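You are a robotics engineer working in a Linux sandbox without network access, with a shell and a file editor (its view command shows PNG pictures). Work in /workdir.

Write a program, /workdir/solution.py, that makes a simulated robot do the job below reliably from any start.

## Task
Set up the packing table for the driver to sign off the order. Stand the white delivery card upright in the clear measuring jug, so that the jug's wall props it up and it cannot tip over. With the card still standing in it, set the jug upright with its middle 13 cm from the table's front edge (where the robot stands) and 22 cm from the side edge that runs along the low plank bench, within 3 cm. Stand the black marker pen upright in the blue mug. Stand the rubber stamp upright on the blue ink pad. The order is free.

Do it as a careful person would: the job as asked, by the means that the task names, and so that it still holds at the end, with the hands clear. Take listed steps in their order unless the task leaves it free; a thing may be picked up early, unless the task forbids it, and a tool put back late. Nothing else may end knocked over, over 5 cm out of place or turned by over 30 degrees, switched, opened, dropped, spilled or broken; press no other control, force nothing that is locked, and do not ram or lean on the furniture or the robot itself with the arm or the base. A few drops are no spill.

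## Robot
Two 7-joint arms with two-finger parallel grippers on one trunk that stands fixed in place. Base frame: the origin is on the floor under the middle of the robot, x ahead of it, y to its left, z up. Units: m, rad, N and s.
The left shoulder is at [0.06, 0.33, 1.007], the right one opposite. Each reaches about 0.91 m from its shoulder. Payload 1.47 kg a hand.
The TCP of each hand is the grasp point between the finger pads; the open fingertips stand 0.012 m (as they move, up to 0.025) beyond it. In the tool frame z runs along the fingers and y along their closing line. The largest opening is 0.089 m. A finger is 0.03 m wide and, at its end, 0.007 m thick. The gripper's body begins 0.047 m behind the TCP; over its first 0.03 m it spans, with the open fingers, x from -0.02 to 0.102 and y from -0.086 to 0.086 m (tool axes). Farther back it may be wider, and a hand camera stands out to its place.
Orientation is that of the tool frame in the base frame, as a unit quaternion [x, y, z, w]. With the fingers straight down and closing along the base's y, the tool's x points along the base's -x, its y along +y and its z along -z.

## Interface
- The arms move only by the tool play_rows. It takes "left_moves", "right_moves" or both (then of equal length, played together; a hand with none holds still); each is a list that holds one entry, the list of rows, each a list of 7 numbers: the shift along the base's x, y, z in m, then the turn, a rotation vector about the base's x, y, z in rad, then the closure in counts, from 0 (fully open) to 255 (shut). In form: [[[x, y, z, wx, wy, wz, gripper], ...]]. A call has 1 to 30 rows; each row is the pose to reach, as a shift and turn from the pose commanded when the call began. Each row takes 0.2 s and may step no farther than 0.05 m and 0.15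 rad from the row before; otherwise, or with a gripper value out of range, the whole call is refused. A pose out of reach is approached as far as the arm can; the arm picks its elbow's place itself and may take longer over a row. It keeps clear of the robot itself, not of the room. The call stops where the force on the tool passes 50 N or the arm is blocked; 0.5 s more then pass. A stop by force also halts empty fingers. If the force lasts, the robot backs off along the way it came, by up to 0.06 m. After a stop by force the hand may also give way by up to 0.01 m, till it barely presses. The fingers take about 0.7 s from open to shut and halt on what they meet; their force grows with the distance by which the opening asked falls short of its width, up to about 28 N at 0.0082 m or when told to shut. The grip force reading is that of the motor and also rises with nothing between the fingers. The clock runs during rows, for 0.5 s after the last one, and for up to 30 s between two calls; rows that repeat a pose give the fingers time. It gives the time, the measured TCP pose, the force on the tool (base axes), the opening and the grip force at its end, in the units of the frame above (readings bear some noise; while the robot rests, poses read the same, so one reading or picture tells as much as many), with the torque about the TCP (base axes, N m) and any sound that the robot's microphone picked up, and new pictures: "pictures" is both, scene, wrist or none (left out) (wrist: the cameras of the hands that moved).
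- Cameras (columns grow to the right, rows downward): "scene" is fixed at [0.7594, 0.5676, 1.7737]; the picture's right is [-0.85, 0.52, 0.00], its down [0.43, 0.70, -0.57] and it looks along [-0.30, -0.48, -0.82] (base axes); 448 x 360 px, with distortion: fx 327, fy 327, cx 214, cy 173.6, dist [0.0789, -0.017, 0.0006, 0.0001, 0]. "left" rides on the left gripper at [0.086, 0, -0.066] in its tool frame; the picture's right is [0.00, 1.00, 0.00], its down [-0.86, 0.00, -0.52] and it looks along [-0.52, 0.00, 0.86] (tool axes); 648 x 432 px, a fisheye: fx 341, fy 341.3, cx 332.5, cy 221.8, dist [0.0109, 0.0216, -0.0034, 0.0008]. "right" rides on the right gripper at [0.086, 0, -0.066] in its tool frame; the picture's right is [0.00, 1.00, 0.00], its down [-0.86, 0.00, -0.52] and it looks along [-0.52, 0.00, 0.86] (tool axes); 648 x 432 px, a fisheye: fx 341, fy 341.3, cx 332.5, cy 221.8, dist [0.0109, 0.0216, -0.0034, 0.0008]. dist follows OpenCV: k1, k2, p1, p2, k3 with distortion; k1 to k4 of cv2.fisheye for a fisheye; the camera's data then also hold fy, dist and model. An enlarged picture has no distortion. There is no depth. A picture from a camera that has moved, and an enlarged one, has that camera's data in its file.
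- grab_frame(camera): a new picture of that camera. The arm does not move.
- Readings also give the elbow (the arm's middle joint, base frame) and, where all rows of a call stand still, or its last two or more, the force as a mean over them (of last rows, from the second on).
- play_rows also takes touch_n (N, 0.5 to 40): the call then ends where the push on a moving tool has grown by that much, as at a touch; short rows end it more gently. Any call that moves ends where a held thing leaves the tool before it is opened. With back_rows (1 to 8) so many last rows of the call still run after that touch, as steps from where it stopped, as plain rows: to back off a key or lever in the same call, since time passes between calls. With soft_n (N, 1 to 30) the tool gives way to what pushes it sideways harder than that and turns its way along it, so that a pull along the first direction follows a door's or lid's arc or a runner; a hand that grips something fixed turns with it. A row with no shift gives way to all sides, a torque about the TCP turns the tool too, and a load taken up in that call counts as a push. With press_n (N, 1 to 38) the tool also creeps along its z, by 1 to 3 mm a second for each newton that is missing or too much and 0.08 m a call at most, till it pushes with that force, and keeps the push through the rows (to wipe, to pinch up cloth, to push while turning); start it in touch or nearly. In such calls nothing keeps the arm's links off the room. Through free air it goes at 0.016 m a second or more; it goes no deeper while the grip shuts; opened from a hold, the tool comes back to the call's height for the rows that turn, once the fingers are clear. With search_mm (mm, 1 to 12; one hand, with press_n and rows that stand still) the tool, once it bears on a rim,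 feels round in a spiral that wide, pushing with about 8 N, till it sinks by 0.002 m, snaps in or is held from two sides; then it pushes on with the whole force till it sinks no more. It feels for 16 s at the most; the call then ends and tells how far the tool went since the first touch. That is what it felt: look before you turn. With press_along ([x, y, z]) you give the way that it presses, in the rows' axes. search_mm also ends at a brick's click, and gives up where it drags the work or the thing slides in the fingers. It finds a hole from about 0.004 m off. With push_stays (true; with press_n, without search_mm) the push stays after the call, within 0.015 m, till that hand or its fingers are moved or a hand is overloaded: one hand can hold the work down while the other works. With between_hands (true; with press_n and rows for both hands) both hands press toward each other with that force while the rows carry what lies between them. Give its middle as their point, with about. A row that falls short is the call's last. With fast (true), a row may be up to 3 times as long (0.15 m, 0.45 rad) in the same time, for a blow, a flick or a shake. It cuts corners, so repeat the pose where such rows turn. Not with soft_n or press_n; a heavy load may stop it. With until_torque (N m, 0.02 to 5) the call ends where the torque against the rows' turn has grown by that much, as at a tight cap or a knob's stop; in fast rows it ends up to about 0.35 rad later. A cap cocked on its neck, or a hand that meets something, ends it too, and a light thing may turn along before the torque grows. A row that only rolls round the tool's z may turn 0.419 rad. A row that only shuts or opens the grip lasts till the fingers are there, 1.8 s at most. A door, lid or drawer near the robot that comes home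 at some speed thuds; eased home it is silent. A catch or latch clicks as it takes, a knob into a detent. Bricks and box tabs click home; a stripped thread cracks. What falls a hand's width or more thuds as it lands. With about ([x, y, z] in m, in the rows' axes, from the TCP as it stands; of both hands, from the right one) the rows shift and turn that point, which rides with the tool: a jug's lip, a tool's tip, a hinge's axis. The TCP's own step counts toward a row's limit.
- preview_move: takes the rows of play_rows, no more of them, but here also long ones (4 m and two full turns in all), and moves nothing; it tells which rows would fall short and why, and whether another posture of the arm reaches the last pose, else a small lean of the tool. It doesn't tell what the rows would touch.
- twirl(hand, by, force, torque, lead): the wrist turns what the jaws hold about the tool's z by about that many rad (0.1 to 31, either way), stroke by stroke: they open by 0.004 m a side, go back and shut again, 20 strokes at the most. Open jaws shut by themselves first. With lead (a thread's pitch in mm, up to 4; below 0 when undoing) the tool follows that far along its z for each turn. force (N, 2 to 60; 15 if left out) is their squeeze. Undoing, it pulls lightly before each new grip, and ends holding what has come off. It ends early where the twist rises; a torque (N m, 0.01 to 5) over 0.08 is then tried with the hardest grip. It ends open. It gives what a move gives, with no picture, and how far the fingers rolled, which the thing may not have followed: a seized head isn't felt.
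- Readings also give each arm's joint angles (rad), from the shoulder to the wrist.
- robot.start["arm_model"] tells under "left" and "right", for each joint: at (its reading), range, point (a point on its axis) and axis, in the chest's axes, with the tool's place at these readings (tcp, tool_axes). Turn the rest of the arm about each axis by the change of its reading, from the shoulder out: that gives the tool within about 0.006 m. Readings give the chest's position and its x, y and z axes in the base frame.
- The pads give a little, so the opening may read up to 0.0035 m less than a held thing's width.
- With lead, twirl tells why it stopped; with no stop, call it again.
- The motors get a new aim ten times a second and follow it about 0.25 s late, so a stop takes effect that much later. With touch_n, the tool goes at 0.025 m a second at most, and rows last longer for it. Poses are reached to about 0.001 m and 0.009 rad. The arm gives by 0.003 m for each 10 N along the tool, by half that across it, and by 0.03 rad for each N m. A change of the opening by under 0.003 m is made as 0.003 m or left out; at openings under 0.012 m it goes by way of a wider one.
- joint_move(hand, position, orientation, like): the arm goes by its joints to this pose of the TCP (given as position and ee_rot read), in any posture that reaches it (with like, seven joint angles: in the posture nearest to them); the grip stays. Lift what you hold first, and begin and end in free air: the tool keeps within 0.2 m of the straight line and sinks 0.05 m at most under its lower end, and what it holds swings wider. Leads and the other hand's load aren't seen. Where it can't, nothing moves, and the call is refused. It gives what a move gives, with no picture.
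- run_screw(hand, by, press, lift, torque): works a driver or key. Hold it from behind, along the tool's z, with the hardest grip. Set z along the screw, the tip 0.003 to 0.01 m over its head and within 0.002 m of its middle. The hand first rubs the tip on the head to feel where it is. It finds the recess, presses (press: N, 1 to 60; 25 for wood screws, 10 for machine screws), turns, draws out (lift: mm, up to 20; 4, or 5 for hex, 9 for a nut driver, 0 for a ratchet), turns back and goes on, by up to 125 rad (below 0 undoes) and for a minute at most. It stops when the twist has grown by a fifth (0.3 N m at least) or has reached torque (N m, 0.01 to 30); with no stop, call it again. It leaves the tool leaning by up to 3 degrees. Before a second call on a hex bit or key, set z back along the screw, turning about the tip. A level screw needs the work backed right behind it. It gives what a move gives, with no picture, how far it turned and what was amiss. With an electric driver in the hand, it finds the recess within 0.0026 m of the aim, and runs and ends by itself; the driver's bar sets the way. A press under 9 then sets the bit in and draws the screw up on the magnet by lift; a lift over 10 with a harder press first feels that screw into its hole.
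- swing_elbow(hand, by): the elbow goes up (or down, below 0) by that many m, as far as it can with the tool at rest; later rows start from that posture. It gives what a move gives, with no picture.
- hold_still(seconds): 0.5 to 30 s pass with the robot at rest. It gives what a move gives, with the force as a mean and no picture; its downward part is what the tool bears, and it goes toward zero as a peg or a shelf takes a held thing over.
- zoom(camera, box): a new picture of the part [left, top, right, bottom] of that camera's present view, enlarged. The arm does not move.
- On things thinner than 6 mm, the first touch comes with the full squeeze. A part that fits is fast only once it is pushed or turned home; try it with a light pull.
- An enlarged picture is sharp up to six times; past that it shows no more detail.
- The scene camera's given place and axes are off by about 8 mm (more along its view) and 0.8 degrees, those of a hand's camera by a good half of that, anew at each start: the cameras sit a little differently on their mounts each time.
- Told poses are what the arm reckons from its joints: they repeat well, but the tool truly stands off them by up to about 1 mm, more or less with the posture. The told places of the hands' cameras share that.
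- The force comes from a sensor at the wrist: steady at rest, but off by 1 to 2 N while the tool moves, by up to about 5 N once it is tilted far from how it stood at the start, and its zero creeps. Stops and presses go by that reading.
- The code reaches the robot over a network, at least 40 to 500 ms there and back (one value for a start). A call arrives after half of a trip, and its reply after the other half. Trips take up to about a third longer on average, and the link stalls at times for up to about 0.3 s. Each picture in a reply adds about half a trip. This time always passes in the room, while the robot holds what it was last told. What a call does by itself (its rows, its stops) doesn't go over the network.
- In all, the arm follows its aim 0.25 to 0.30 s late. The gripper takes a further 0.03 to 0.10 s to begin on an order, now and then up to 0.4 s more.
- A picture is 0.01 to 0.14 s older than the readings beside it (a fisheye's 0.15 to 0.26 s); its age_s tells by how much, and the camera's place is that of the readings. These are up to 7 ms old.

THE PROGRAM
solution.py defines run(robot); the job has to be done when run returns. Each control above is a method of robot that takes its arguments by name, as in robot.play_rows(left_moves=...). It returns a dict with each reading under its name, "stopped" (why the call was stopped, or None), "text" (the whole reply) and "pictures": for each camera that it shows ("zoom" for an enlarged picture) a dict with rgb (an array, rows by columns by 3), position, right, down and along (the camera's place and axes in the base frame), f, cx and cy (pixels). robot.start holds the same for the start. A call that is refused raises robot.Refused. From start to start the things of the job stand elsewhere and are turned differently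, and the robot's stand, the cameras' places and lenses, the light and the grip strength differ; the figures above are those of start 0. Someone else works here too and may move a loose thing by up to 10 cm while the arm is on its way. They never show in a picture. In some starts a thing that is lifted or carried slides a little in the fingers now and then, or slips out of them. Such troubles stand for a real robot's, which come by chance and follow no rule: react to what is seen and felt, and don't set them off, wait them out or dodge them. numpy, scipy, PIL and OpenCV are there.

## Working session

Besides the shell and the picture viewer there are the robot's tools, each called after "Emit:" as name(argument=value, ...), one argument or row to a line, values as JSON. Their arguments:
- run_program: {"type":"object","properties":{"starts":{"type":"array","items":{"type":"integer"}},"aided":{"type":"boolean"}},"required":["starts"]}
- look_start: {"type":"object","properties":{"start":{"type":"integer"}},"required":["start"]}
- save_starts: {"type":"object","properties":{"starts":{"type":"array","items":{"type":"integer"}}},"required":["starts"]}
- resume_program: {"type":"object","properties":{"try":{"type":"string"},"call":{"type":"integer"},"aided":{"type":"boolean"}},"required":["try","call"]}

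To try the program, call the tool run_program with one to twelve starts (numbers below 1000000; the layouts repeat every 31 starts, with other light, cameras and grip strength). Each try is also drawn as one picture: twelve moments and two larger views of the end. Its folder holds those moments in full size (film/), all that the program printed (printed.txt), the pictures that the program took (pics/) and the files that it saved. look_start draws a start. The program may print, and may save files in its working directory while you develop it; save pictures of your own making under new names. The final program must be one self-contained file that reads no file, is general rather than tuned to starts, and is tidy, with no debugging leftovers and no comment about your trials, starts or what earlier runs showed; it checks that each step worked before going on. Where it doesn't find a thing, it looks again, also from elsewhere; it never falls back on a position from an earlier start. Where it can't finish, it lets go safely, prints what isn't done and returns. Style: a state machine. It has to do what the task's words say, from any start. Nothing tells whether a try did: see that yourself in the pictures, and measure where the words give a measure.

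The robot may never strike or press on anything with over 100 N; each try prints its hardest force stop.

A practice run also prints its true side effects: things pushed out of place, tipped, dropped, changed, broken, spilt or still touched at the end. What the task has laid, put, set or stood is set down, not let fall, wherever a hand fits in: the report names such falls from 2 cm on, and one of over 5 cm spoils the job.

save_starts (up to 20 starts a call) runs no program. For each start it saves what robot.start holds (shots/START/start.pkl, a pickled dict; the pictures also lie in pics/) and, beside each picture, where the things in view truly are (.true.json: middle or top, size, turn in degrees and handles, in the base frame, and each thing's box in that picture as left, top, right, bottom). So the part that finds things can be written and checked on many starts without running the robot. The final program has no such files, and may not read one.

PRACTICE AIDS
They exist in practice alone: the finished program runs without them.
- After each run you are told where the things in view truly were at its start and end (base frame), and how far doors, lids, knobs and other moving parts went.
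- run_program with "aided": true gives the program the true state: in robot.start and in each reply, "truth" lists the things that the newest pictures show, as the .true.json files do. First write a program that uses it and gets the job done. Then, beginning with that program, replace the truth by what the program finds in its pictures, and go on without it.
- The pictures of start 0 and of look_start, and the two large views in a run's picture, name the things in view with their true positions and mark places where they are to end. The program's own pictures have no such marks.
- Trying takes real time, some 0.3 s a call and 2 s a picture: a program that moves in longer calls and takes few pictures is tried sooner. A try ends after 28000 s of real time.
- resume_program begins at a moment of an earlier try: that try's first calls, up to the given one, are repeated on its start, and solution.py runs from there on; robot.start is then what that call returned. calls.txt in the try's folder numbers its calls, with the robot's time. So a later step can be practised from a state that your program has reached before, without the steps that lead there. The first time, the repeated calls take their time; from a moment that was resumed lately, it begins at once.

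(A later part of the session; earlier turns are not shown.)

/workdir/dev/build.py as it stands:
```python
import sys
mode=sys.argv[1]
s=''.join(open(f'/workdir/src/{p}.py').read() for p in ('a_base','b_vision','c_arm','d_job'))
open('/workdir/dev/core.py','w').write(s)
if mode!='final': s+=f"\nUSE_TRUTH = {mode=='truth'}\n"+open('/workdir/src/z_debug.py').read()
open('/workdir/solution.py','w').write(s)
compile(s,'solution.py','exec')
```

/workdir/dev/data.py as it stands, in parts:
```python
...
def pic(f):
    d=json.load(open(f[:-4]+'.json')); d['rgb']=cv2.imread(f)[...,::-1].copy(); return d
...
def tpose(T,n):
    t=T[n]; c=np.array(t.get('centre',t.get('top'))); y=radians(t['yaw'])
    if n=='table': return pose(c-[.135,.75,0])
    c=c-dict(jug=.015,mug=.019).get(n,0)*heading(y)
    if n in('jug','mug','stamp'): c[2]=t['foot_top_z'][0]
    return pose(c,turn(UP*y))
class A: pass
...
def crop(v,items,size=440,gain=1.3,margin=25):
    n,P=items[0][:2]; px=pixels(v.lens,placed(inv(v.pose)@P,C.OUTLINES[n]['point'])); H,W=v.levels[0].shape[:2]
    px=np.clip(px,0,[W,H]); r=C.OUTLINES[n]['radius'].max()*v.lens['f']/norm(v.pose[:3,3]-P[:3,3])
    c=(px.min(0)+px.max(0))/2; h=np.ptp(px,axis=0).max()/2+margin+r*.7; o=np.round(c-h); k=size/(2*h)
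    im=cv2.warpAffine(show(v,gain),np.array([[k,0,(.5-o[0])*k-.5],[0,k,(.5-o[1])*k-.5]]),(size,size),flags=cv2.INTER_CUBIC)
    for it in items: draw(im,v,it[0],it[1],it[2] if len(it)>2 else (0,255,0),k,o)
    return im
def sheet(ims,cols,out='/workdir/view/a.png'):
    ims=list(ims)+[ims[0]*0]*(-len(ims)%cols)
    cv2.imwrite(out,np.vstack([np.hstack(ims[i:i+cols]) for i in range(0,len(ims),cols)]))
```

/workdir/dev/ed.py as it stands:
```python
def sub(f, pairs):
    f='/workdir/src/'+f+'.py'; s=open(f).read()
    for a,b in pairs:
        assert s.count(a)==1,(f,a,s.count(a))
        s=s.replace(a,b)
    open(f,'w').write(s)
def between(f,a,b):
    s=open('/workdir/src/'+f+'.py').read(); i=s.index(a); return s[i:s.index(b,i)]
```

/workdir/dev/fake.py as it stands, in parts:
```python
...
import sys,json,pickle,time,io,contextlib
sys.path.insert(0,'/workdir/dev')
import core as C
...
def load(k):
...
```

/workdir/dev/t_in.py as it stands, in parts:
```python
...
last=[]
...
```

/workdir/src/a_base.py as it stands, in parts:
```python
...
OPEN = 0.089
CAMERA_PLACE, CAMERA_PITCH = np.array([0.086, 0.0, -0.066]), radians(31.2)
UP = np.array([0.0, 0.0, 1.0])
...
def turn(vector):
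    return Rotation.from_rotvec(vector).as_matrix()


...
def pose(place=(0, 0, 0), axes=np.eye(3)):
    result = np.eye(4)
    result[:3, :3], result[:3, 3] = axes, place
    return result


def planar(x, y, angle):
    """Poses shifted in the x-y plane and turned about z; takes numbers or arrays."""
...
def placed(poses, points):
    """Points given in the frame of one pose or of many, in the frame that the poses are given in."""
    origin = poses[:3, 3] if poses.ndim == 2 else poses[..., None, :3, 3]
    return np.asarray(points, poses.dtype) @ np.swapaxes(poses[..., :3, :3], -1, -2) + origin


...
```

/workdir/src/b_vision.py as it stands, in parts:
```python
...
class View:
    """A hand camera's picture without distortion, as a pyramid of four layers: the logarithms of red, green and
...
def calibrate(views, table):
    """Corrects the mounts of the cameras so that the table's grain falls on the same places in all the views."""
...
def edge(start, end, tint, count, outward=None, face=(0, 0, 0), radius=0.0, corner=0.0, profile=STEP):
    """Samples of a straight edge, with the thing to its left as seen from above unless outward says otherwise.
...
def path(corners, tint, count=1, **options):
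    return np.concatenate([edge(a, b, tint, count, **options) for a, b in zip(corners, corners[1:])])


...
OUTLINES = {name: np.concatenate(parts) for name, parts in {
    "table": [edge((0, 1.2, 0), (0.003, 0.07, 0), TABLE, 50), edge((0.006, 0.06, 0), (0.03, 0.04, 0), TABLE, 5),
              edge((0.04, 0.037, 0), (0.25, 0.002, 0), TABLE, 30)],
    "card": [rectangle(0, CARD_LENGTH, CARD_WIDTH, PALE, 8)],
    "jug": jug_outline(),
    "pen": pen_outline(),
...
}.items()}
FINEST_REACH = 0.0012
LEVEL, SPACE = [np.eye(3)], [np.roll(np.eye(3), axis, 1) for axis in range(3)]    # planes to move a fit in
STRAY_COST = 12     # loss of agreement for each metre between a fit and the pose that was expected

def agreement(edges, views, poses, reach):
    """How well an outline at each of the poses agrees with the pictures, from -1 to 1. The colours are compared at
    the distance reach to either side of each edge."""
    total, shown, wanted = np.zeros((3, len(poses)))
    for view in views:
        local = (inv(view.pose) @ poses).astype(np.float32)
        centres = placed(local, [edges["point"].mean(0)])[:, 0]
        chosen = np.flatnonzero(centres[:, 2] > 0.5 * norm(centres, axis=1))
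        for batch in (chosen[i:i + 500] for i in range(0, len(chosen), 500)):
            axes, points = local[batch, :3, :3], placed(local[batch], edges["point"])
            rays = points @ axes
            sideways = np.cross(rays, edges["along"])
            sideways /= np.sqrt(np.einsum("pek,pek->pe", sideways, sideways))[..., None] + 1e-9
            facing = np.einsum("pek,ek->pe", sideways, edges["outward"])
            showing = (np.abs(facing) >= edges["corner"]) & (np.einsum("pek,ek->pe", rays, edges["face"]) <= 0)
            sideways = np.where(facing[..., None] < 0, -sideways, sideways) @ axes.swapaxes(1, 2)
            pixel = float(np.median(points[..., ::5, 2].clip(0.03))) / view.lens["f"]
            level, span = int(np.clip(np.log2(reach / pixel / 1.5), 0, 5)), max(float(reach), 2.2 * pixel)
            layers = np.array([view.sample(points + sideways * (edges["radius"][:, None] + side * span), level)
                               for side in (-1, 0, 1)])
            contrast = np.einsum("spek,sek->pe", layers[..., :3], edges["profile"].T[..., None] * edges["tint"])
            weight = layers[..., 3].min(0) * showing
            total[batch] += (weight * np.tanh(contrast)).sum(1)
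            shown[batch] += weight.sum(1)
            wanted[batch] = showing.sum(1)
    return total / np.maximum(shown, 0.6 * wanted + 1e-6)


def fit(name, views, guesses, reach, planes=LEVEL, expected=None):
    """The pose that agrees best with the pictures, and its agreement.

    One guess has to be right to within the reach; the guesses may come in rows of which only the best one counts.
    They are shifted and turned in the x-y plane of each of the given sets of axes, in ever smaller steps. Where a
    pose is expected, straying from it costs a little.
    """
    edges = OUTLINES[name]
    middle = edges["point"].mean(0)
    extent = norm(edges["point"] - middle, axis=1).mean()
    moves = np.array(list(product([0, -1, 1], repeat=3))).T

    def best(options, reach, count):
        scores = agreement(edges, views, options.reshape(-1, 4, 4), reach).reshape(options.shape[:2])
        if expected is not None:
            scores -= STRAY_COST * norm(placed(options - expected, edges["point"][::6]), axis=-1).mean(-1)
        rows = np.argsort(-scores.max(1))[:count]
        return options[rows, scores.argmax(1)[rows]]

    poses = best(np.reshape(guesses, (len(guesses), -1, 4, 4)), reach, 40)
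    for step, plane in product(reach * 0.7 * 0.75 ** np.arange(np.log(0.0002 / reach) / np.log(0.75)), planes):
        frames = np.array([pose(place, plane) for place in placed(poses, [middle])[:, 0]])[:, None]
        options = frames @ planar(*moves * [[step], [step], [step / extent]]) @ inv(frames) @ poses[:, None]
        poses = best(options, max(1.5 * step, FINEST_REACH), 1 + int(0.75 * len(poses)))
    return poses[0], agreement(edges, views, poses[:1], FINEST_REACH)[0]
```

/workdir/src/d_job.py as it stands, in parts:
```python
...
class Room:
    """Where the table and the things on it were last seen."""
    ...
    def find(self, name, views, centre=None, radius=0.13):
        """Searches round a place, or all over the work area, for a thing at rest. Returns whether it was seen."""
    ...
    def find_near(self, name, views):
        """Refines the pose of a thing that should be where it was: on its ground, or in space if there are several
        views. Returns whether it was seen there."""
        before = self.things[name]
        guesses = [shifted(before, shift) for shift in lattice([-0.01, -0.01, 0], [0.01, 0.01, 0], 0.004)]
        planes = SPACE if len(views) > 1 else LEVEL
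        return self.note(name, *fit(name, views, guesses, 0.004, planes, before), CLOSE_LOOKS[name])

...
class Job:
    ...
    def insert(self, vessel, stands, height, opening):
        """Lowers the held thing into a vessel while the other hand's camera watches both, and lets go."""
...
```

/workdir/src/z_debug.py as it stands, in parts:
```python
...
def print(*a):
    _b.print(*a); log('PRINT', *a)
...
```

```bash
cd /workdir; for s in 29 125 127; do echo == $s; ls runs/028_start$s/pics | grep png | tr '\n' ' '; echo; cat runs/028_start$s/printed.txt; done; sed -n 1,200p runs/028_start29/calls.txt | awk '{printf "%s:%s:%s ", $1,$2,substr($4,1,1)}'; echo; sed -n 1,200p runs/028_start125/calls.txt | awk '{printf "%s:%s:%s ", $1,$2,substr($4,1,1)}'; echo;  sed -n 1,90p runs/028_start127/calls.txt | awk '{printf "%s:%s:%s ", $1,$2,substr($4,1,1)}'
```

```text
== 29
000_left.png 000_right.png 000_scene.png 007_right.png 010_right.png 012_right.png 016_left.png 019_left.png 021_left.png 025_zoom.png 030_right.png 038_zoom.png 043_right.png 049_zoom.png 064_zoom.png 067_zoom.png 076_zoom.png 078_zoom.png 081_zoom.png 084_zoom.png 088_zoom.png 092_right.png 096_right.png 103_zoom.png 107_zoom.png 109_zoom.png 113_left.png 119_zoom.png 122_zoom.png 125_left.png 130_left.png 136_zoom.png 139_zoom.png 142_zoom.png 146_zoom.png 148_zoom.png 150_zoom.png 154_left.png 162_zoom.png 165_zoom.png 173_zoom.png 175_zoom.png 177_zoom.png 181_zoom.png 184_zoom.png 186_zoom.png 188_zoom.png 192_zoom.png 194_zoom.png 197_zoom.png 199_zoom.png 203_zoom.png 206_zoom.png 208_zoom.png 210_zoom.png 213_zoom.png 216_zoom.png 
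PICK_STAMP: the fingers did not close on the stamp
== 125
000_left.png 000_right.png 000_scene.png 007_right.png 010_right.png 012_right.png 016_left.png 019_left.png 021_left.png 025_zoom.png 030_right.png 037_zoom.png 054_zoom.png 058_zoom.png 067_zoom.png 069_zoom.png 072_zoom.png 076_zoom.png 078_zoom.png 082_right.png 087_right.png 094_zoom.png 097_zoom.png 099_zoom.png 103_left.png 108_left.png 114_zoom.png 117_zoom.png 119_zoom.png 123_zoom.png 125_zoom.png 127_zoom.png 131_left.png 135_zoom.png 138_zoom.png 141_left.png 147_zoom.png 150_zoom.png 158_zoom.png 161_zoom.png 163_zoom.png 166_zoom.png 170_zoom.png 172_zoom.png 174_zoom.png 178_zoom.png 180_zoom.png 183_zoom.png 185_zoom.png 188_zoom.png 191_zoom.png 193_zoom.png 195_zoom.png 198_zoom.png 201_zoom.png 
PICK_PEN: the pen is no longer where it was
== 127
000_left.png 000_right.png 000_scene.png 007_right.png 010_right.png 012_right.png 016_left.png 019_left.png 021_left.png 025_zoom.png 030_right.png 040_zoom.png 045_right.png 051_zoom.png 065_zoom.png 070_right.png 076_zoom.png 091_zoom.png 094_zoom.png 103_zoom.png 105_zoom.png 107_zoom.png 111_zoom.png 113_zoom.png 117_right.png 121_right.png 128_zoom.png 132_zoom.png 134_zoom.png 137_left.png 143_left.png 150_zoom.png 152_zoom.png 154_zoom.png 158_zoom.png 160_zoom.png 162_zoom.png 167_left.png 174_zoom.png 177_zoom.png 185_zoom.png 187_zoom.png 189_zoom.png 193_zoom.png 196_zoom.png 198_zoom.png 200_zoom.png 204_zoom.png 206_zoom.png 209_zoom.png 211_zoom.png 214_zoom.png 217_zoom.png 219_zoom.png 221_zoom.png 223_zoom.png 227_zoom.png 
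PICK_CARD: the fingers did not close on the card
1:5.5:p 2:7.9:p 3:13.1:p 4:16.2:p 5:16.3:g 6:19.6:p 7:19.8:g 8:22.9:p 9:23.1:g 10:27.8:p 11:31.3:p 12:31.5:g 13:34.6:p 14:34.7:g 15:37.8:p 16:38.0:g 17:53.5:p 18:56.9:p 19:57.0:z 20:61.6:p 21:64.5:p 22:66.3:p 23:66.5:g 24:68.3:p 25:74.2:p 26:76.3:p 27:80.9:p 28:81.0:z 29:83.6:p 30:86.5:p 31:88.3:p 32:88.4:g 33:90.2:p 34:93.9:p 35:96.0:p 36:98.4:p 37:98.5:z 38:104.2:p 39:107.8:p 40:111.2:p 41:112.7:p 42:115.2:p 43:117.1:p 44:123.9:p 45:130.4:p 46:134.8:p 47:134.9:z 48:137.4:p 49:140.6:p 50:140.8:z 51:146.4:p 52:148.7:p 53:150.0:p 54:153.1:p 55:157.5:p 56:161.3:p 57:161.5:z 58:164.7:p 59:164.9:z 60:170.6:p 61:170.8:z 62:177.8:p 63:179.1:p 64:179.2:z 65:184.2:p 66:188.4:p 67:188.5:z 68:192.3:p 69:195.9:p 70:196.1:g 71:197.8:p 72:199.6:p 73:206.0:p 74:206.2:g 75:208.1:p 76:210.4:p 77:211.9:p 78:214.2:p 79:218.4:p 80:218.5:z 81:221.7:p 82:224.5:p 83:224.7:z 84:227.2:p 85:227.4:z 86:230.6:p 87:234.1:p 88:234.3:g 89:235.9:p 90:237.4:p 91:238.5:p 92:240.8:p 93:244.0:p 94:244.1:z 95:247.3:p 96:247.5:z 97:251.4:p 98:254.9:p 99:255.1:g 100:256.8:p 101:258.6:p 102:263.0:p 103:263.2:g 104:265.1:p 105:267.0:p 106:268.3:p 107:270.6:p 108:273.4:p 109:273.5:z 110:277.3:p 111:277.5:z 112:284.4:p 113:285.7:p 114:285.8:z 115:292.9:p 116:294.9:p 117:295.1:z 118:300.1:p 119:300.3:z 120:303.1:p 121:303.2:z 122:307.5:p 123:310.7:p 124:310.8:g 125:312.7:p 126:314.6:p 127:317.1:p 128:323.9:p 129:324.7:p 130:330.6:p 131:330.7:z 132:333.2:p 133:336.3:p 134:336.5:z 135:340.1:p 136:342.5:p 137:343.8:p 138:346.9:p 139:352.7:p 140:356.1:p 141:356.2:z 142:359.4:p 143:359.6:z 144:365.3:p 145:365.5:z 146:372.4:p 147:373.5:p 148:373.6:z 149:378.3:p 150:381.3:p 151:381.5:z 152:384.7:p 153:384.8:z 154:390.9:p 155:391.1:z 156:398.0:p 157:399.5:p 158:399.6:z 159:403.8:p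 160:404.0:z 161:407.3:p 162:410.1:p 163:410.3:z 164:414.1:p 165:414.3:z 166:421.2:p 167:422.4:p 168:422.6:z 169:429.6:p 170:431.6:p 171:431.8:z 172:436.7:p 173:436.8:z 174:439.8:p 175:440.0:z 176:445.7:p 177:445.9:z 178:452.8:p 179:453.9:p 180:454.1:z 181:458.8:p 
1:5.5:p 2:8.1:p 3:13.4:p 4:16.6:p 5:16.9:g 6:20.3:p 7:20.6:g 8:23.8:p 9:24.1:g 10:28.6:p 11:32.4:p 12:32.7:g 13:35.9:p 14:36.2:g 15:39.5:p 16:39.7:g 17:56.1:p 18:59.6:p 19:59.9:z 20:62.7:p 21:65.7:p 22:67.6:p 23:67.8:g 24:69.8:p 25:75.0:p 26:77.2:p 27:79.7:p 28:80.0:z 29:85.7:p 30:89.5:p 31:93.0:p 32:94.5:p 33:97.2:p 34:99.3:p 35:106.3:p 36:113.1:p 37:114.9:p 38:119.4:p 39:119.7:z 40:122.4:p 41:125.7:p 42:126.0:z 43:131.8:p 44:134.2:p 45:135.7:p 46:138.8:p 47:143.3:p 48:145.5:p 49:145.7:z 50:149.3:p 51:149.5:z 52:155.2:p 53:155.5:z 54:162.6:p 55:163.6:p 56:163.9:z 57:168.2:p 58:168.4:z 59:172.7:p 60:176.3:p 61:176.6:g 62:178.5:p 63:180.5:p 64:187.3:p 65:187.6:g 66:189.7:p 67:192.0:p 68:193.6:p 69:196.0:p 70:200.5:p 71:200.8:z 72:204.2:p 73:207.5:p 74:207.8:z 75:210.7:p 76:211.0:z 77:214.9:p 78:218.6:p 79:218.9:g 80:220.7:p 81:222.8:p 82:227.4:p 83:227.7:g 84:229.7:p 85:231.8:p 86:233.2:p 87:235.6:p 88:239.3:p 89:239.5:z 90:242.9:p 91:243.2:z 92:245.8:p 93:246.1:z 94:253.1:p 95:254.5:p 96:254.7:z 97:259.7:p 98:260.0:z 99:262.9:p 100:263.1:z 101:267.7:p 102:270.9:p 103:271.2:g 104:272.6:p 105:275.0:p 106:279.3:p 107:279.6:z 108:282.6:p 109:282.8:z 110:287.2:p 111:290.4:p 112:290.7:g 113:292.5:p 114:294.5:p 115:301.4:p 116:306.9:p 117:307.2:z 118:309.8:p 119:313.1:p 120:313.4:z 121:317.2:p 122:319.7:p 123:321.1:p 124:324.3:p 125:329.8:p 126:333.3:p 127:333.6:z 128:337.0:p 129:337.3:z 130:343.2:p 131:343.4:z 132:350.5:p 133:351.9:p 134:352.2:z 135:357.0:p 136:360.1:p 137:360.4:z 138:363.7:p 139:364.0:z 140:370.1:p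 141:370.3:z 142:377.4:p 143:379.0:p 144:379.3:z 145:383.6:p 146:383.9:z 147:387.4:p 148:390.9:p 149:391.2:z 150:394.6:p 151:394.9:z 152:397.6:p 153:397.9:z 154:404.9:p 155:406.5:p 156:406.8:z 157:411.9:p 158:412.1:z 159:415.3:p 160:415.5:z 161:422.6:p 162:422.9:z 163:430.0:p 164:431.4:p 165:431.7:z 166:436.5:p 
1:5.5:p 2:8.0:p 3:13.1:p 4:16.3:p 5:16.5:g 6:19.5:p 7:19.7:g 8:22.7:p 9:22.9:g 10:27.1:p 11:31.2:p 12:31.4:g 13:34.4:p 14:34.6:g 15:37.6:p 16:37.8:g 17:54.2:p 18:57.5:p 19:57.7:z 20:60.3:p 21:63.1:p 22:64.9:p 23:65.0:g 24:66.8:p 25:73.5:p 26:80.2:p 27:82.2:p 28:86.4:p 29:86.5:z 30:89.1:p 31:92.0:p 32:93.7:p 33:93.9:g 34:95.7:p 35:99.4:p 36:101.5:p 37:104.0:p 38:104.2:z 39:109.8:p 40:113.5:p 41:116.8:p 42:118.3:p 43:119.8:p 44:120.8:p 45:123.1:p 46:128.9:p 47:132.2:p 48:132.3:z 49:135.1:p 50:137.9:p 51:139.7:p 52:139.8:g 53:141.7:p 54:146.2:p 55:148.2:p 56:150.8:p 57:150.9:z 58:156.6:p 59:160.0:p 60:163.4:p 61:164.8:p 62:167.3:p 63:169.6:p 64:176.3:p 65:183.0:p 66:184.1:p 67:188.7:p 68:188.8:z 69:191.3:p 70:194.5:p 71:194.6:z 72:200.3:p 73:202.6:p 74:203.9:p 75:206.9:p 76:211.5:p 77:213.5:p 78:213.6:z 79:216.8:p 80:217.0:z 81:222.4:p 82:222.6:z 83:229.4:p 84:230.3:p 85:230.4:z 86:234.5:p 87:234.6:z 88:238.8:p 89:242.6:p 90:242.7:g 
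```

```bash
cd /workdir && cat > dev/mont.py <<'EOF'
import sys,cv2,numpy as np,glob
ims=[]
for a in sys.argv[2:]:
    r,ns=a.split(':')
    for n in ns.split(','):
        f=glob.glob(f'/workdir/runs/{r}/pics/{int(n):03d}_*.png')[0]; im=cv2.imread(f); k=420/max(im.shape[:2]); im=cv2.resize(im,None,fx=k,fy=k,interpolation=cv2.INTER_AREA)
        o=np.zeros((420,420,3),np.uint8); o[:im.shape[0],:im.shape[1]]=(255*(im/255)**.75).astype(np.uint8); cv2.putText(o,f'{r[4:]} {n}',(4,16),0,.55,(0,255,255),1); ims.append(o)
c=int(sys.argv[1]); ims+=[ims[0]*0]*(-len(ims)%c)
cv2.imwrite('/workdir/view/a.png',np.vstack([np.hstack(ims[i:i+c]) for i in range(0,len(ims),c)]))
EOF
python3 dev/mont.py 4 028_start29:109,113,122,125 028_start125:127,131,138,141 028_start127:45,51,65,76
```

```text
(no output)
```

View /workdir/view/a.png

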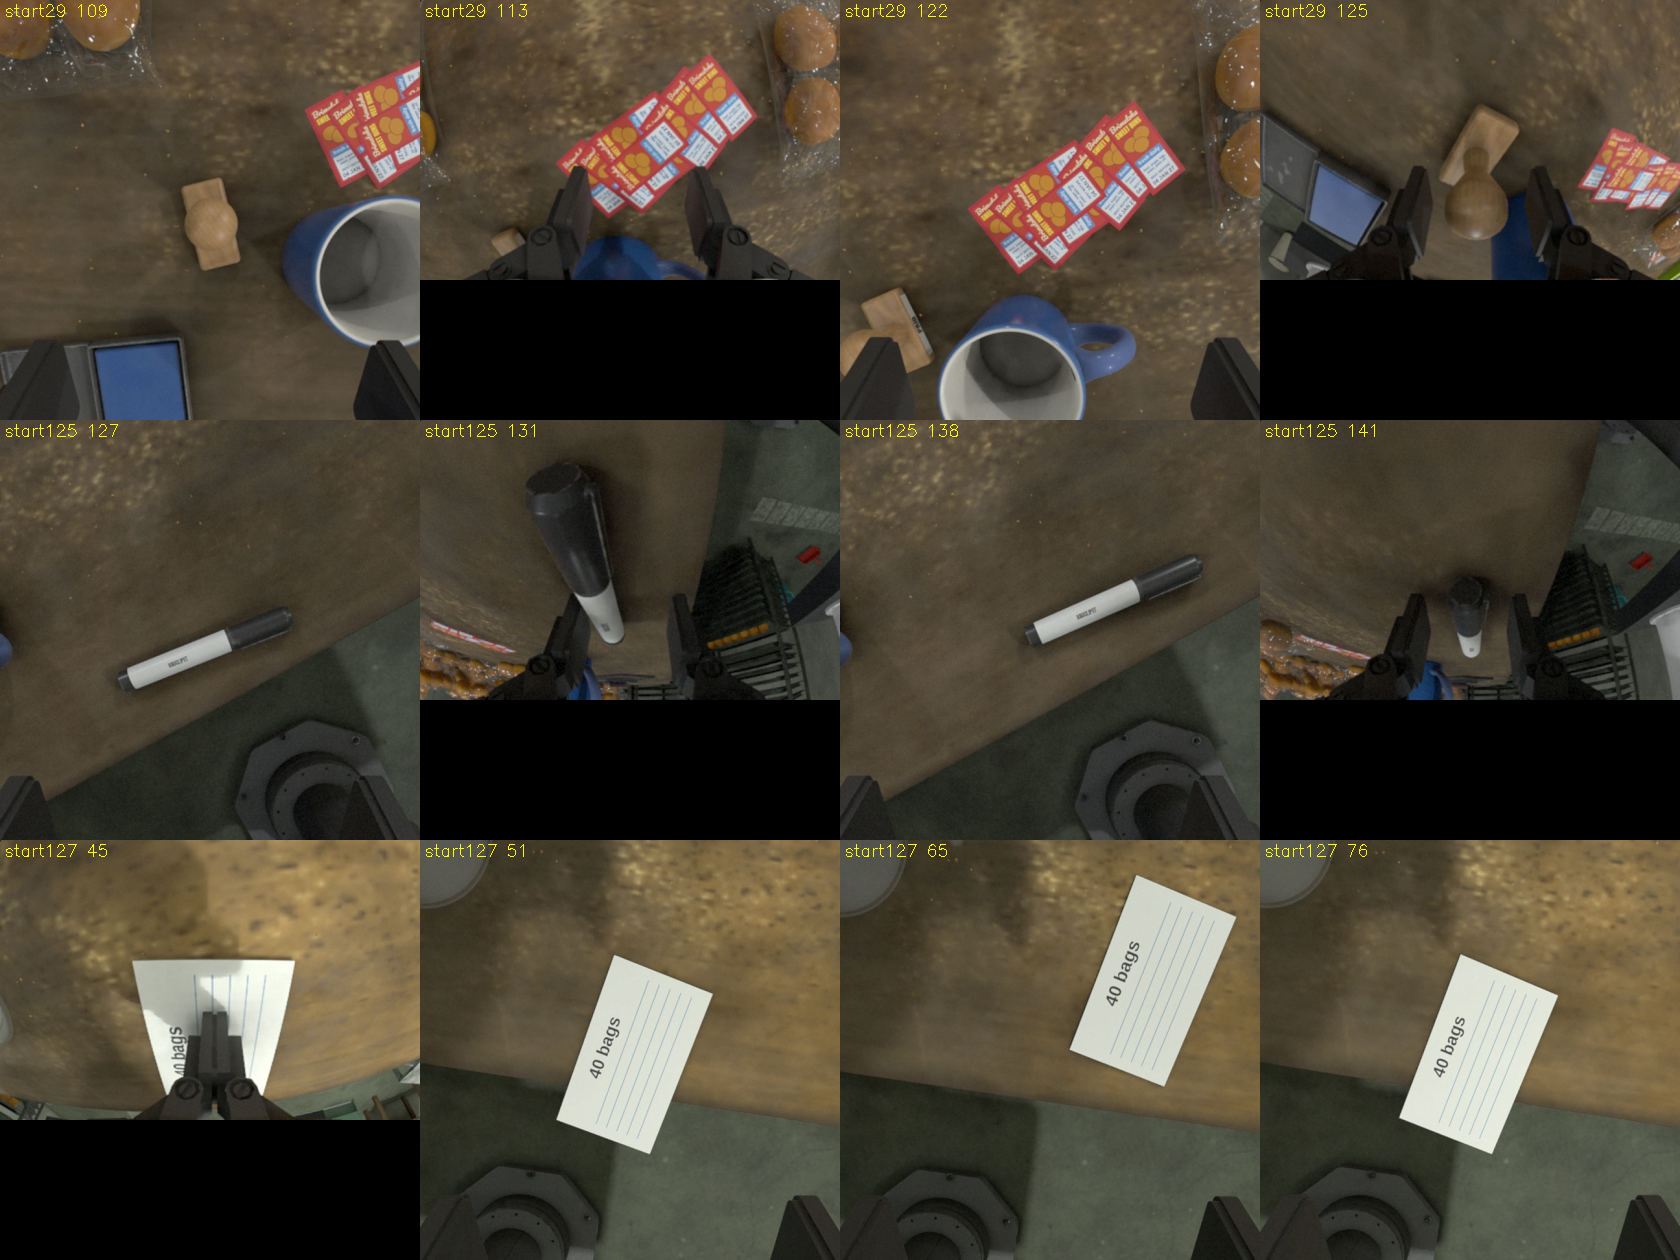

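```bash
cd /workdir; cat dev/t_fp.py; cat > dev/raw.py <<'EOF'
"""loader for unaided runs"""
import sys; sys.path.insert(0,'/workdir/dev')
from data import *
import fake
EYE=pose(CAMERA_PLACE,turn([0,-CAMERA_PITCH,0])@turn(UP*pi/2))
class Raw:
    def __init__(s,r):
        s.r=r; s.W=fake.load(int(r.split('start')[1])%31)[1]; s.table=s.W['table']; s.arms={}
        for k in('left','right'): a=s.arms[k]=A(); a.mount=np.eye(4); a.side=k; a.pose=pose([0,0,5]); a.width=OPEN
        s.arms['left'].other=s.arms['right']; s.arms['right'].other=s.arms['left']
        s.files=sorted(f for f in glob.glob(f'/workdir/runs/{r}/pics/*.png') if 'scene' not in f)
        f=f'/workdir/runs/{r}/mount.npy'
        if not os.path.exists(f):
            V=[s.view(x) for x in s.files[:8]]; calibrate(V,s.table); calibrate(V,s.table); np.save(f,[s.arms['left'].mount,s.arms['right'].mount])
        s.arms['left'].mount,s.arms['right'].mount=np.load(f)
    def view(s,f,side=None,width=OPEN):
        if isinstance(f,int): f=glob.glob(f'/workdir/runs/{s.r}/pics/{f:03d}_*.png')[0]
        p=pic(f); side=side or ('left' if 'left' in f else 'right'); a=s.arms[side]; a.other.pose=pose([0,0,5]); a.width=width
        a.pose=pose(p['position'],np.column_stack([p['right'],p['down'],p['along']]))@inv(EYE)
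        if 'zoom' in f: a.pose=pose([0,0,5])
        return View(p,a)
EOF
cat > /tmp/t.py <<'EOF'
import sys; sys.path.insert(0,'/workdir/dev')
from raw import *
R=Raw('028_start29'); room=Room(); room.table=R.table; ims=[]
v=R.view(109,'left'); 
_f=C.fit
def spy(*a,**k):
    r=_f(*a,**k); print('  fit',r[0][:3,3],'up %.2f s %.2f'%(r[0][2,2],r[1])); spy.last=r; return r
C.fit=spy
print(R.W['stamp'][:3,3]); room.find('stamp',[v],R.W['stamp'][:3,3]); P=spy.last[0]
ims.append(crop(v,[('stamp',P)],500))
Q=C.fit('stamp',[v],[R.W['stamp']],.003)[0]; ims.append(crop(v,[('stamp',Q)],500))
v=R.view(113,'left',.055); room.find_near('stamp',[v]); ims.append(crop(v,[('stamp',spy.last[0])],500))
sheet(ims,3)
EOF
export OMP_NUM_THREADS=1; python3 /tmp/t.py
```

```text
"""true score vs best score elsewhere, in the survey sweep"""
import sys; sys.path.insert(0,'/workdir/dev')
from t_in import *
import t_in
for r in sys.argv[2:]:
    R=load(r); room=Room(); room.table=R.table; V=R.sweep(); T0=R.L[0]['truth']; o=r[4:]
    for n in sys.argv[1].split(','):
        T=tpose(T0,n); C.fit=spy; room.things={}; room.find(n,V); a=last[1]; e=norm((last[0]-T)[:2,3])
        def away(name,views,g,reach,*x):
            g=np.asarray(g)
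            if g.ndim==4: g=g[norm(g[:,0,:2,3]-T[:2,3],axis=1)>.11]
            return spy(name,views,g,reach,*x)
        C.fit=away; room.find(n,V); o+=' | %s %.2f e%.0f fp %.2f'%(n,a,1e3*e,last[1])
    print(o,flush=True)
[0.72  0.361 0.82 ]
  fit [0.7885 0.2351 0.82  ] up 1.00 s 0.73
  fit [0.822  0.2456 0.836 ] up 0.00 s 0.65
  fit [0.701  0.3671 0.854 ] up -0.29 s 0.49
  fit [0.7885 0.2351 0.82  ] up 1.00 s 0.73
  fit [0.7195 0.3588 0.82  ] up 1.00 s 0.70
  fit [0.7912 0.2393 0.82  ] up 1.00 s 0.45
```

View /workdir/view/a.png

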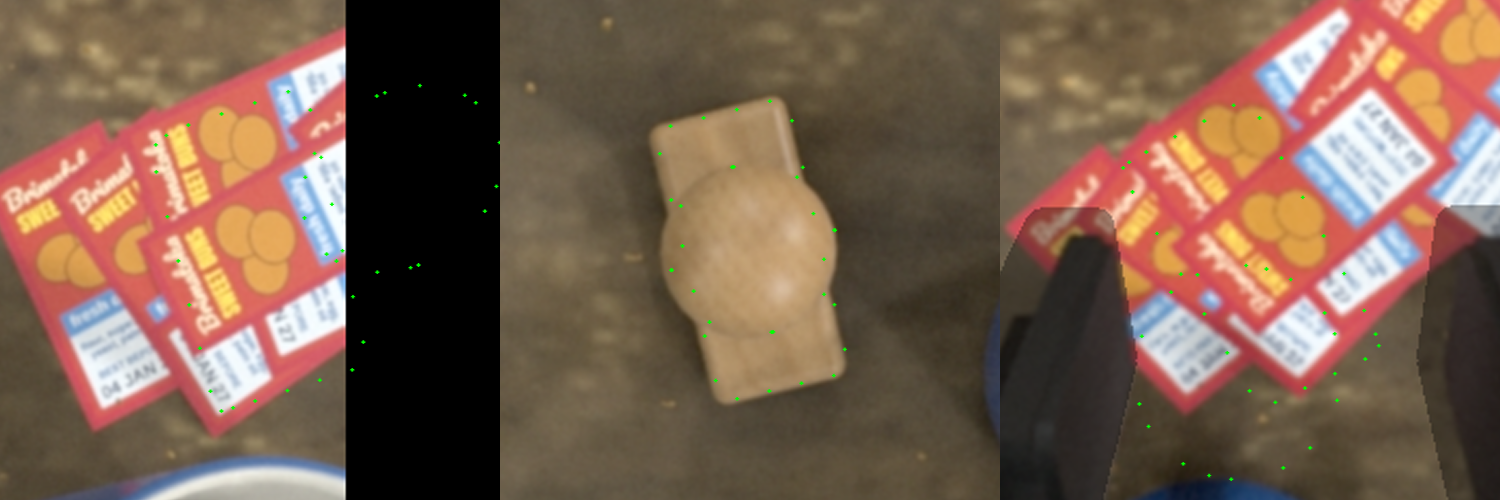

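```bash
cd /workdir && cat > /tmp/e.py <<'EOF'
import sys,re; sys.path.insert(0,'/workdir/dev')
from ed import *
sub('b_vision',[
("""def agreement(edges, views, poses, reach):
    \"\"\"How well an outline at each of the poses agrees with the pictures, from -1 to 1. The colours are compared at
    the distance reach to either side of each edge.\"\"\"
    total, shown, wanted = np.zeros((3, len(poses)))
""","""def agreement(name, views, poses, reach):
    \"\"\"How well a thing's outline at each of the poses agrees with the pictures; 1 at best. The colours are compared
    at the distance reach to either side of each edge.\"\"\"
    edges = OUTLINES[name]
    total, shown, wanted = np.zeros((3, len(poses)))
"""),
("""            total[batch] += (weight * np.tanh(contrast)).sum(1)
""","""            match = np.tanh(contrast)
            if name in HUE_SPREADS:
                hues = np.diff(layers[0, ..., :3])
                hues -= np.einsum("pe,pek->pk", weight / (weight.sum(1, keepdims=True) + 1e-6), hues)[:, None]
                match -= np.minimum(1, np.einsum("pek,pek->pe", hues, hues) / HUE_SPREADS[name] ** 2)
            total[batch] += (weight * match).sum(1)
"""),
("agreement(edges, views, options","agreement(name, views, options"),
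("agreement(edges, views, poses[:1]","agreement(name, views, poses[:1]"),
("FINEST_REACH = 0.0012\n","HUE_SPREADS = {\"stamp\": 0.3}      # things of one hue, and how far a colour on them may be off it\nFINEST_REACH = 0.0012\n"),
])
EOF
python3 /tmp/e.py; python3 dev/build.py debug; cat > dev/t_hue.py <<'EOF'
"""true score vs best score elsewhere in single views"""
import sys; sys.path.insert(0,'/workdir/dev')
from t_in import *
n=sys.argv[1]; S=eval(sys.argv[2]); o={}
_f=C.fit
for r in sum((runs(a) for a in sys.argv[3:]),[]):
    R=load(r); room=Room(); room.table=R.table; seen=0
    for d in R.L:
        T=d['truth']; c=d['ctx']
        if T[n].get('tilt',0)>10 or 'sweep' in c: continue
        P=tpose(T,n)
        if n=='pen' and P[2,3]>.84 or n=='card' and P[2,3]>.83: continue
        kind='take' if c.endswith(f'pick_{n}/take') else 'put' if c==f'set_{n}/put' else 'seek' if c.startswith(f'pick_{n}') or n=='card' and c.startswith('slide_card/seek') else None
        if not kind: continue
        v=R.view(d); p=placed(inv(v.pose),P[:3,3]); vis=p[2]>.97*norm(p)
        for s in S:
            C.HUE_SPREADS.pop(n,0)
            if s: C.HUE_SPREADS[n]=s
            if vis or kind!='seek':
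                o.setdefault((kind,s),[]).append(max(_f(n,[v],[P@planar(0,0,a)],.003)[1] for a in(0,pi)))
            if kind=='seek':
                def away(name,views,g,reach,*x):
                    g=np.asarray(g)
                    if g.ndim==4: g=g[norm(g[:,0,:2,3]-P[:2,3],axis=1)>(.11 if n=='stamp' else .14)]
                    return spy(name,views,g,reach,*x)
                ax=v.pose[:3,2]; ctr=v.pose[:3,3]+ax*(.82-v.pose[2,3])/ax[2]
                C.fit=away; room.things={}; room.find(n,[v],ctr); o.setdefault(('fp',s),[]).append(last[1])
for k in sorted(o): print(k,' '.join('%.2f'%x for x in sorted(o[k])))
EOF
export OMP_NUM_THREADS=1; (python3 dev/t_hue.py stamp "[0,.3,.2]" '021*' > /tmp/a.txt 2>&1 &); python3 dev/t_hue.py stamp "[0,.3,.2]" '010*' '019*' '020*'; python3 /tmp/t.py; sleep 20; cat /tmp/a.txt
```

```text
('fp', 0) 0.44 0.45 0.45 0.45 0.45 0.48 0.48 0.49 0.49 0.50 0.51 0.51 0.54 0.54 0.61 0.62 0.63 0.64
('fp', 0.2) 0.40 0.42 0.42 0.43 0.44 0.44 0.44 0.45 0.46 0.46 0.46 0.46 0.48 0.50 0.50 0.53 0.57 0.62
('fp', 0.3) 0.42 0.43 0.44 0.44 0.45 0.45 0.45 0.45 0.47 0.48 0.48 0.48 0.49 0.50 0.50 0.54 0.55 0.62
('put', 0) 0.60 0.64 0.66 0.68 0.68 0.69 0.71 0.71 0.73
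('put', 0.2) 0.39 0.41 0.46 0.52 0.54 0.57 0.57 0.58 0.59
('put', 0.3) 0.53 0.56 0.58 0.59 0.61 0.61 0.62 0.64 0.64
('seek', 0) 0.71 0.72 0.73 0.74 0.74 0.75 0.76 0.80 0.85
('seek', 0.2) 0.68 0.68 0.69 0.70 0.71 0.71 0.73 0.76 0.80
('seek', 0.3) 0.68 0.71 0.71 0.72 0.72 0.73 0.74 0.79 0.83
('take', 0) 0.48 0.52 0.54 0.57 0.61 0.63 0.68 0.69 0.73 0.76 0.82 0.83 0.85
('take', 0.2) 0.11 0.30 0.35 0.36 0.38 0.42 0.54 0.62 0.63 0.71 0.75 0.78 0.79
('take', 0.3) 0.24 0.43 0.43 0.45 0.46 0.51 0.61 0.66 0.68 0.74 0.79 0.81 0.82
[0.72  0.361 0.82 ]
  fit [0.7195 0.3579 0.82  ] up 1.00 s 0.68
  fit [0.5922 0.4467 0.836 ] up 0.00 s 0.42
  fit [0.6167 0.1912 0.854 ] up -0.29 s 0.44
  fit [0.7196 0.3579 0.82  ] up 1.00 s 0.68
  fit [0.7196 0.3579 0.82  ] up 1.00 s 0.68
  fit [0.7197 0.358  0.82  ] up 1.00 s 0.00
('fp', 0) 0.40 0.42 0.42 0.43 0.45 0.47 0.48 0.49 0.53 0.53 0.53 0.53 0.59 0.59 0.61 0.62
('fp', 0.2) 0.36 0.39 0.40 0.44 0.46 0.47 0.47 0.47 0.49 0.50 0.51 0.51 0.51 0.51 0.52 0.60
('fp', 0.3) 0.32 0.33 0.36 0.45 0.45 0.47 0.48 0.48 0.49 0.51 0.52 0.52 0.53 0.53 0.53 0.59
('put', 0) 0.53 0.56 0.63 0.67 0.68 0.72 0.73 0.77
('put', 0.2) 0.16 0.38 0.48 0.52 0.54 0.57 0.59 0.67
('put', 0.3) 0.32 0.48 0.49 0.61 0.61 0.62 0.64 0.72
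('seek', 0) 0.77 0.77 0.79 0.81 0.82 0.83 0.85 0.86
('seek', 0.2) 0.72 0.73 0.76 0.78 0.78 0.80 0.81 0.82
('seek', 0.3) 0.75 0.75 0.77 0.79 0.80 0.82 0.83 0.84
('take', 0) 0.64 0.68 0.69 0.70 0.74 0.77 0.81 0.81
('take', 0.2) 0.28 0.39 0.53 0.54 0.61 0.69 0.74 0.78
('take', 0.3) 0.44 0.53 0.55 0.66 0.66 0.72 0.78 0.79
```

```bash
cd /workdir && cat > dev/t_hue2.py <<'EOF'
"""shows the best false finds in single views"""
import sys; sys.path.insert(0,'/workdir/dev')
from t_in import *
n=sys.argv[1]; o=[]
for r in sum((runs(a) for a in sys.argv[2:]),[]):
    R=load(r); room=Room(); room.table=R.table
    for d in R.L:
        T=d['truth']; c=d['ctx']
        if 'sweep' in c or 'seek' not in c: continue
        if not(c.startswith(f'pick_{n}') or n=='card' and c.startswith('slide_card')): continue
        P=tpose(T,n); v=R.view(d)
        def away(name,views,g,reach,*x):
            g=np.asarray(g)
            if g.ndim==4: g=g[norm(g[:,0,:2,3]-P[:2,3],axis=1)>(.11 if n=='stamp' else .14)]
            return spy(name,views,g,reach,*x)
        ax=v.pose[:3,2]; ctr=v.pose[:3,3]+ax*(.82-v.pose[2,3])/ax[2]
        C.fit=away; room.things={}; room.find(n,[v],ctr); im=crop(v,[(n,last[0])],300); cv2.putText(im,'%.2f up %.1f'%(last[1],last[0][2,2]),(4,16),0,.55,(0,255,255),1); o.append((last[1],im))
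o.sort(key=lambda x:-x[0]); print(' '.join('%.2f'%x[0] for x in o)); sheet([x[1] for x in o[:15]],5)
EOF
export OMP_NUM_THREADS=1; python3 dev/t_hue2.py stamp '010*' '020*' '021*'
```

```text
0.62 0.59 0.54 0.53 0.53 0.53 0.52 0.52 0.52 0.51 0.49 0.49 0.48 0.48 0.47 0.45 0.45 0.45 0.45 0.44 0.43 0.42 0.36 0.34 0.33 0.32
```

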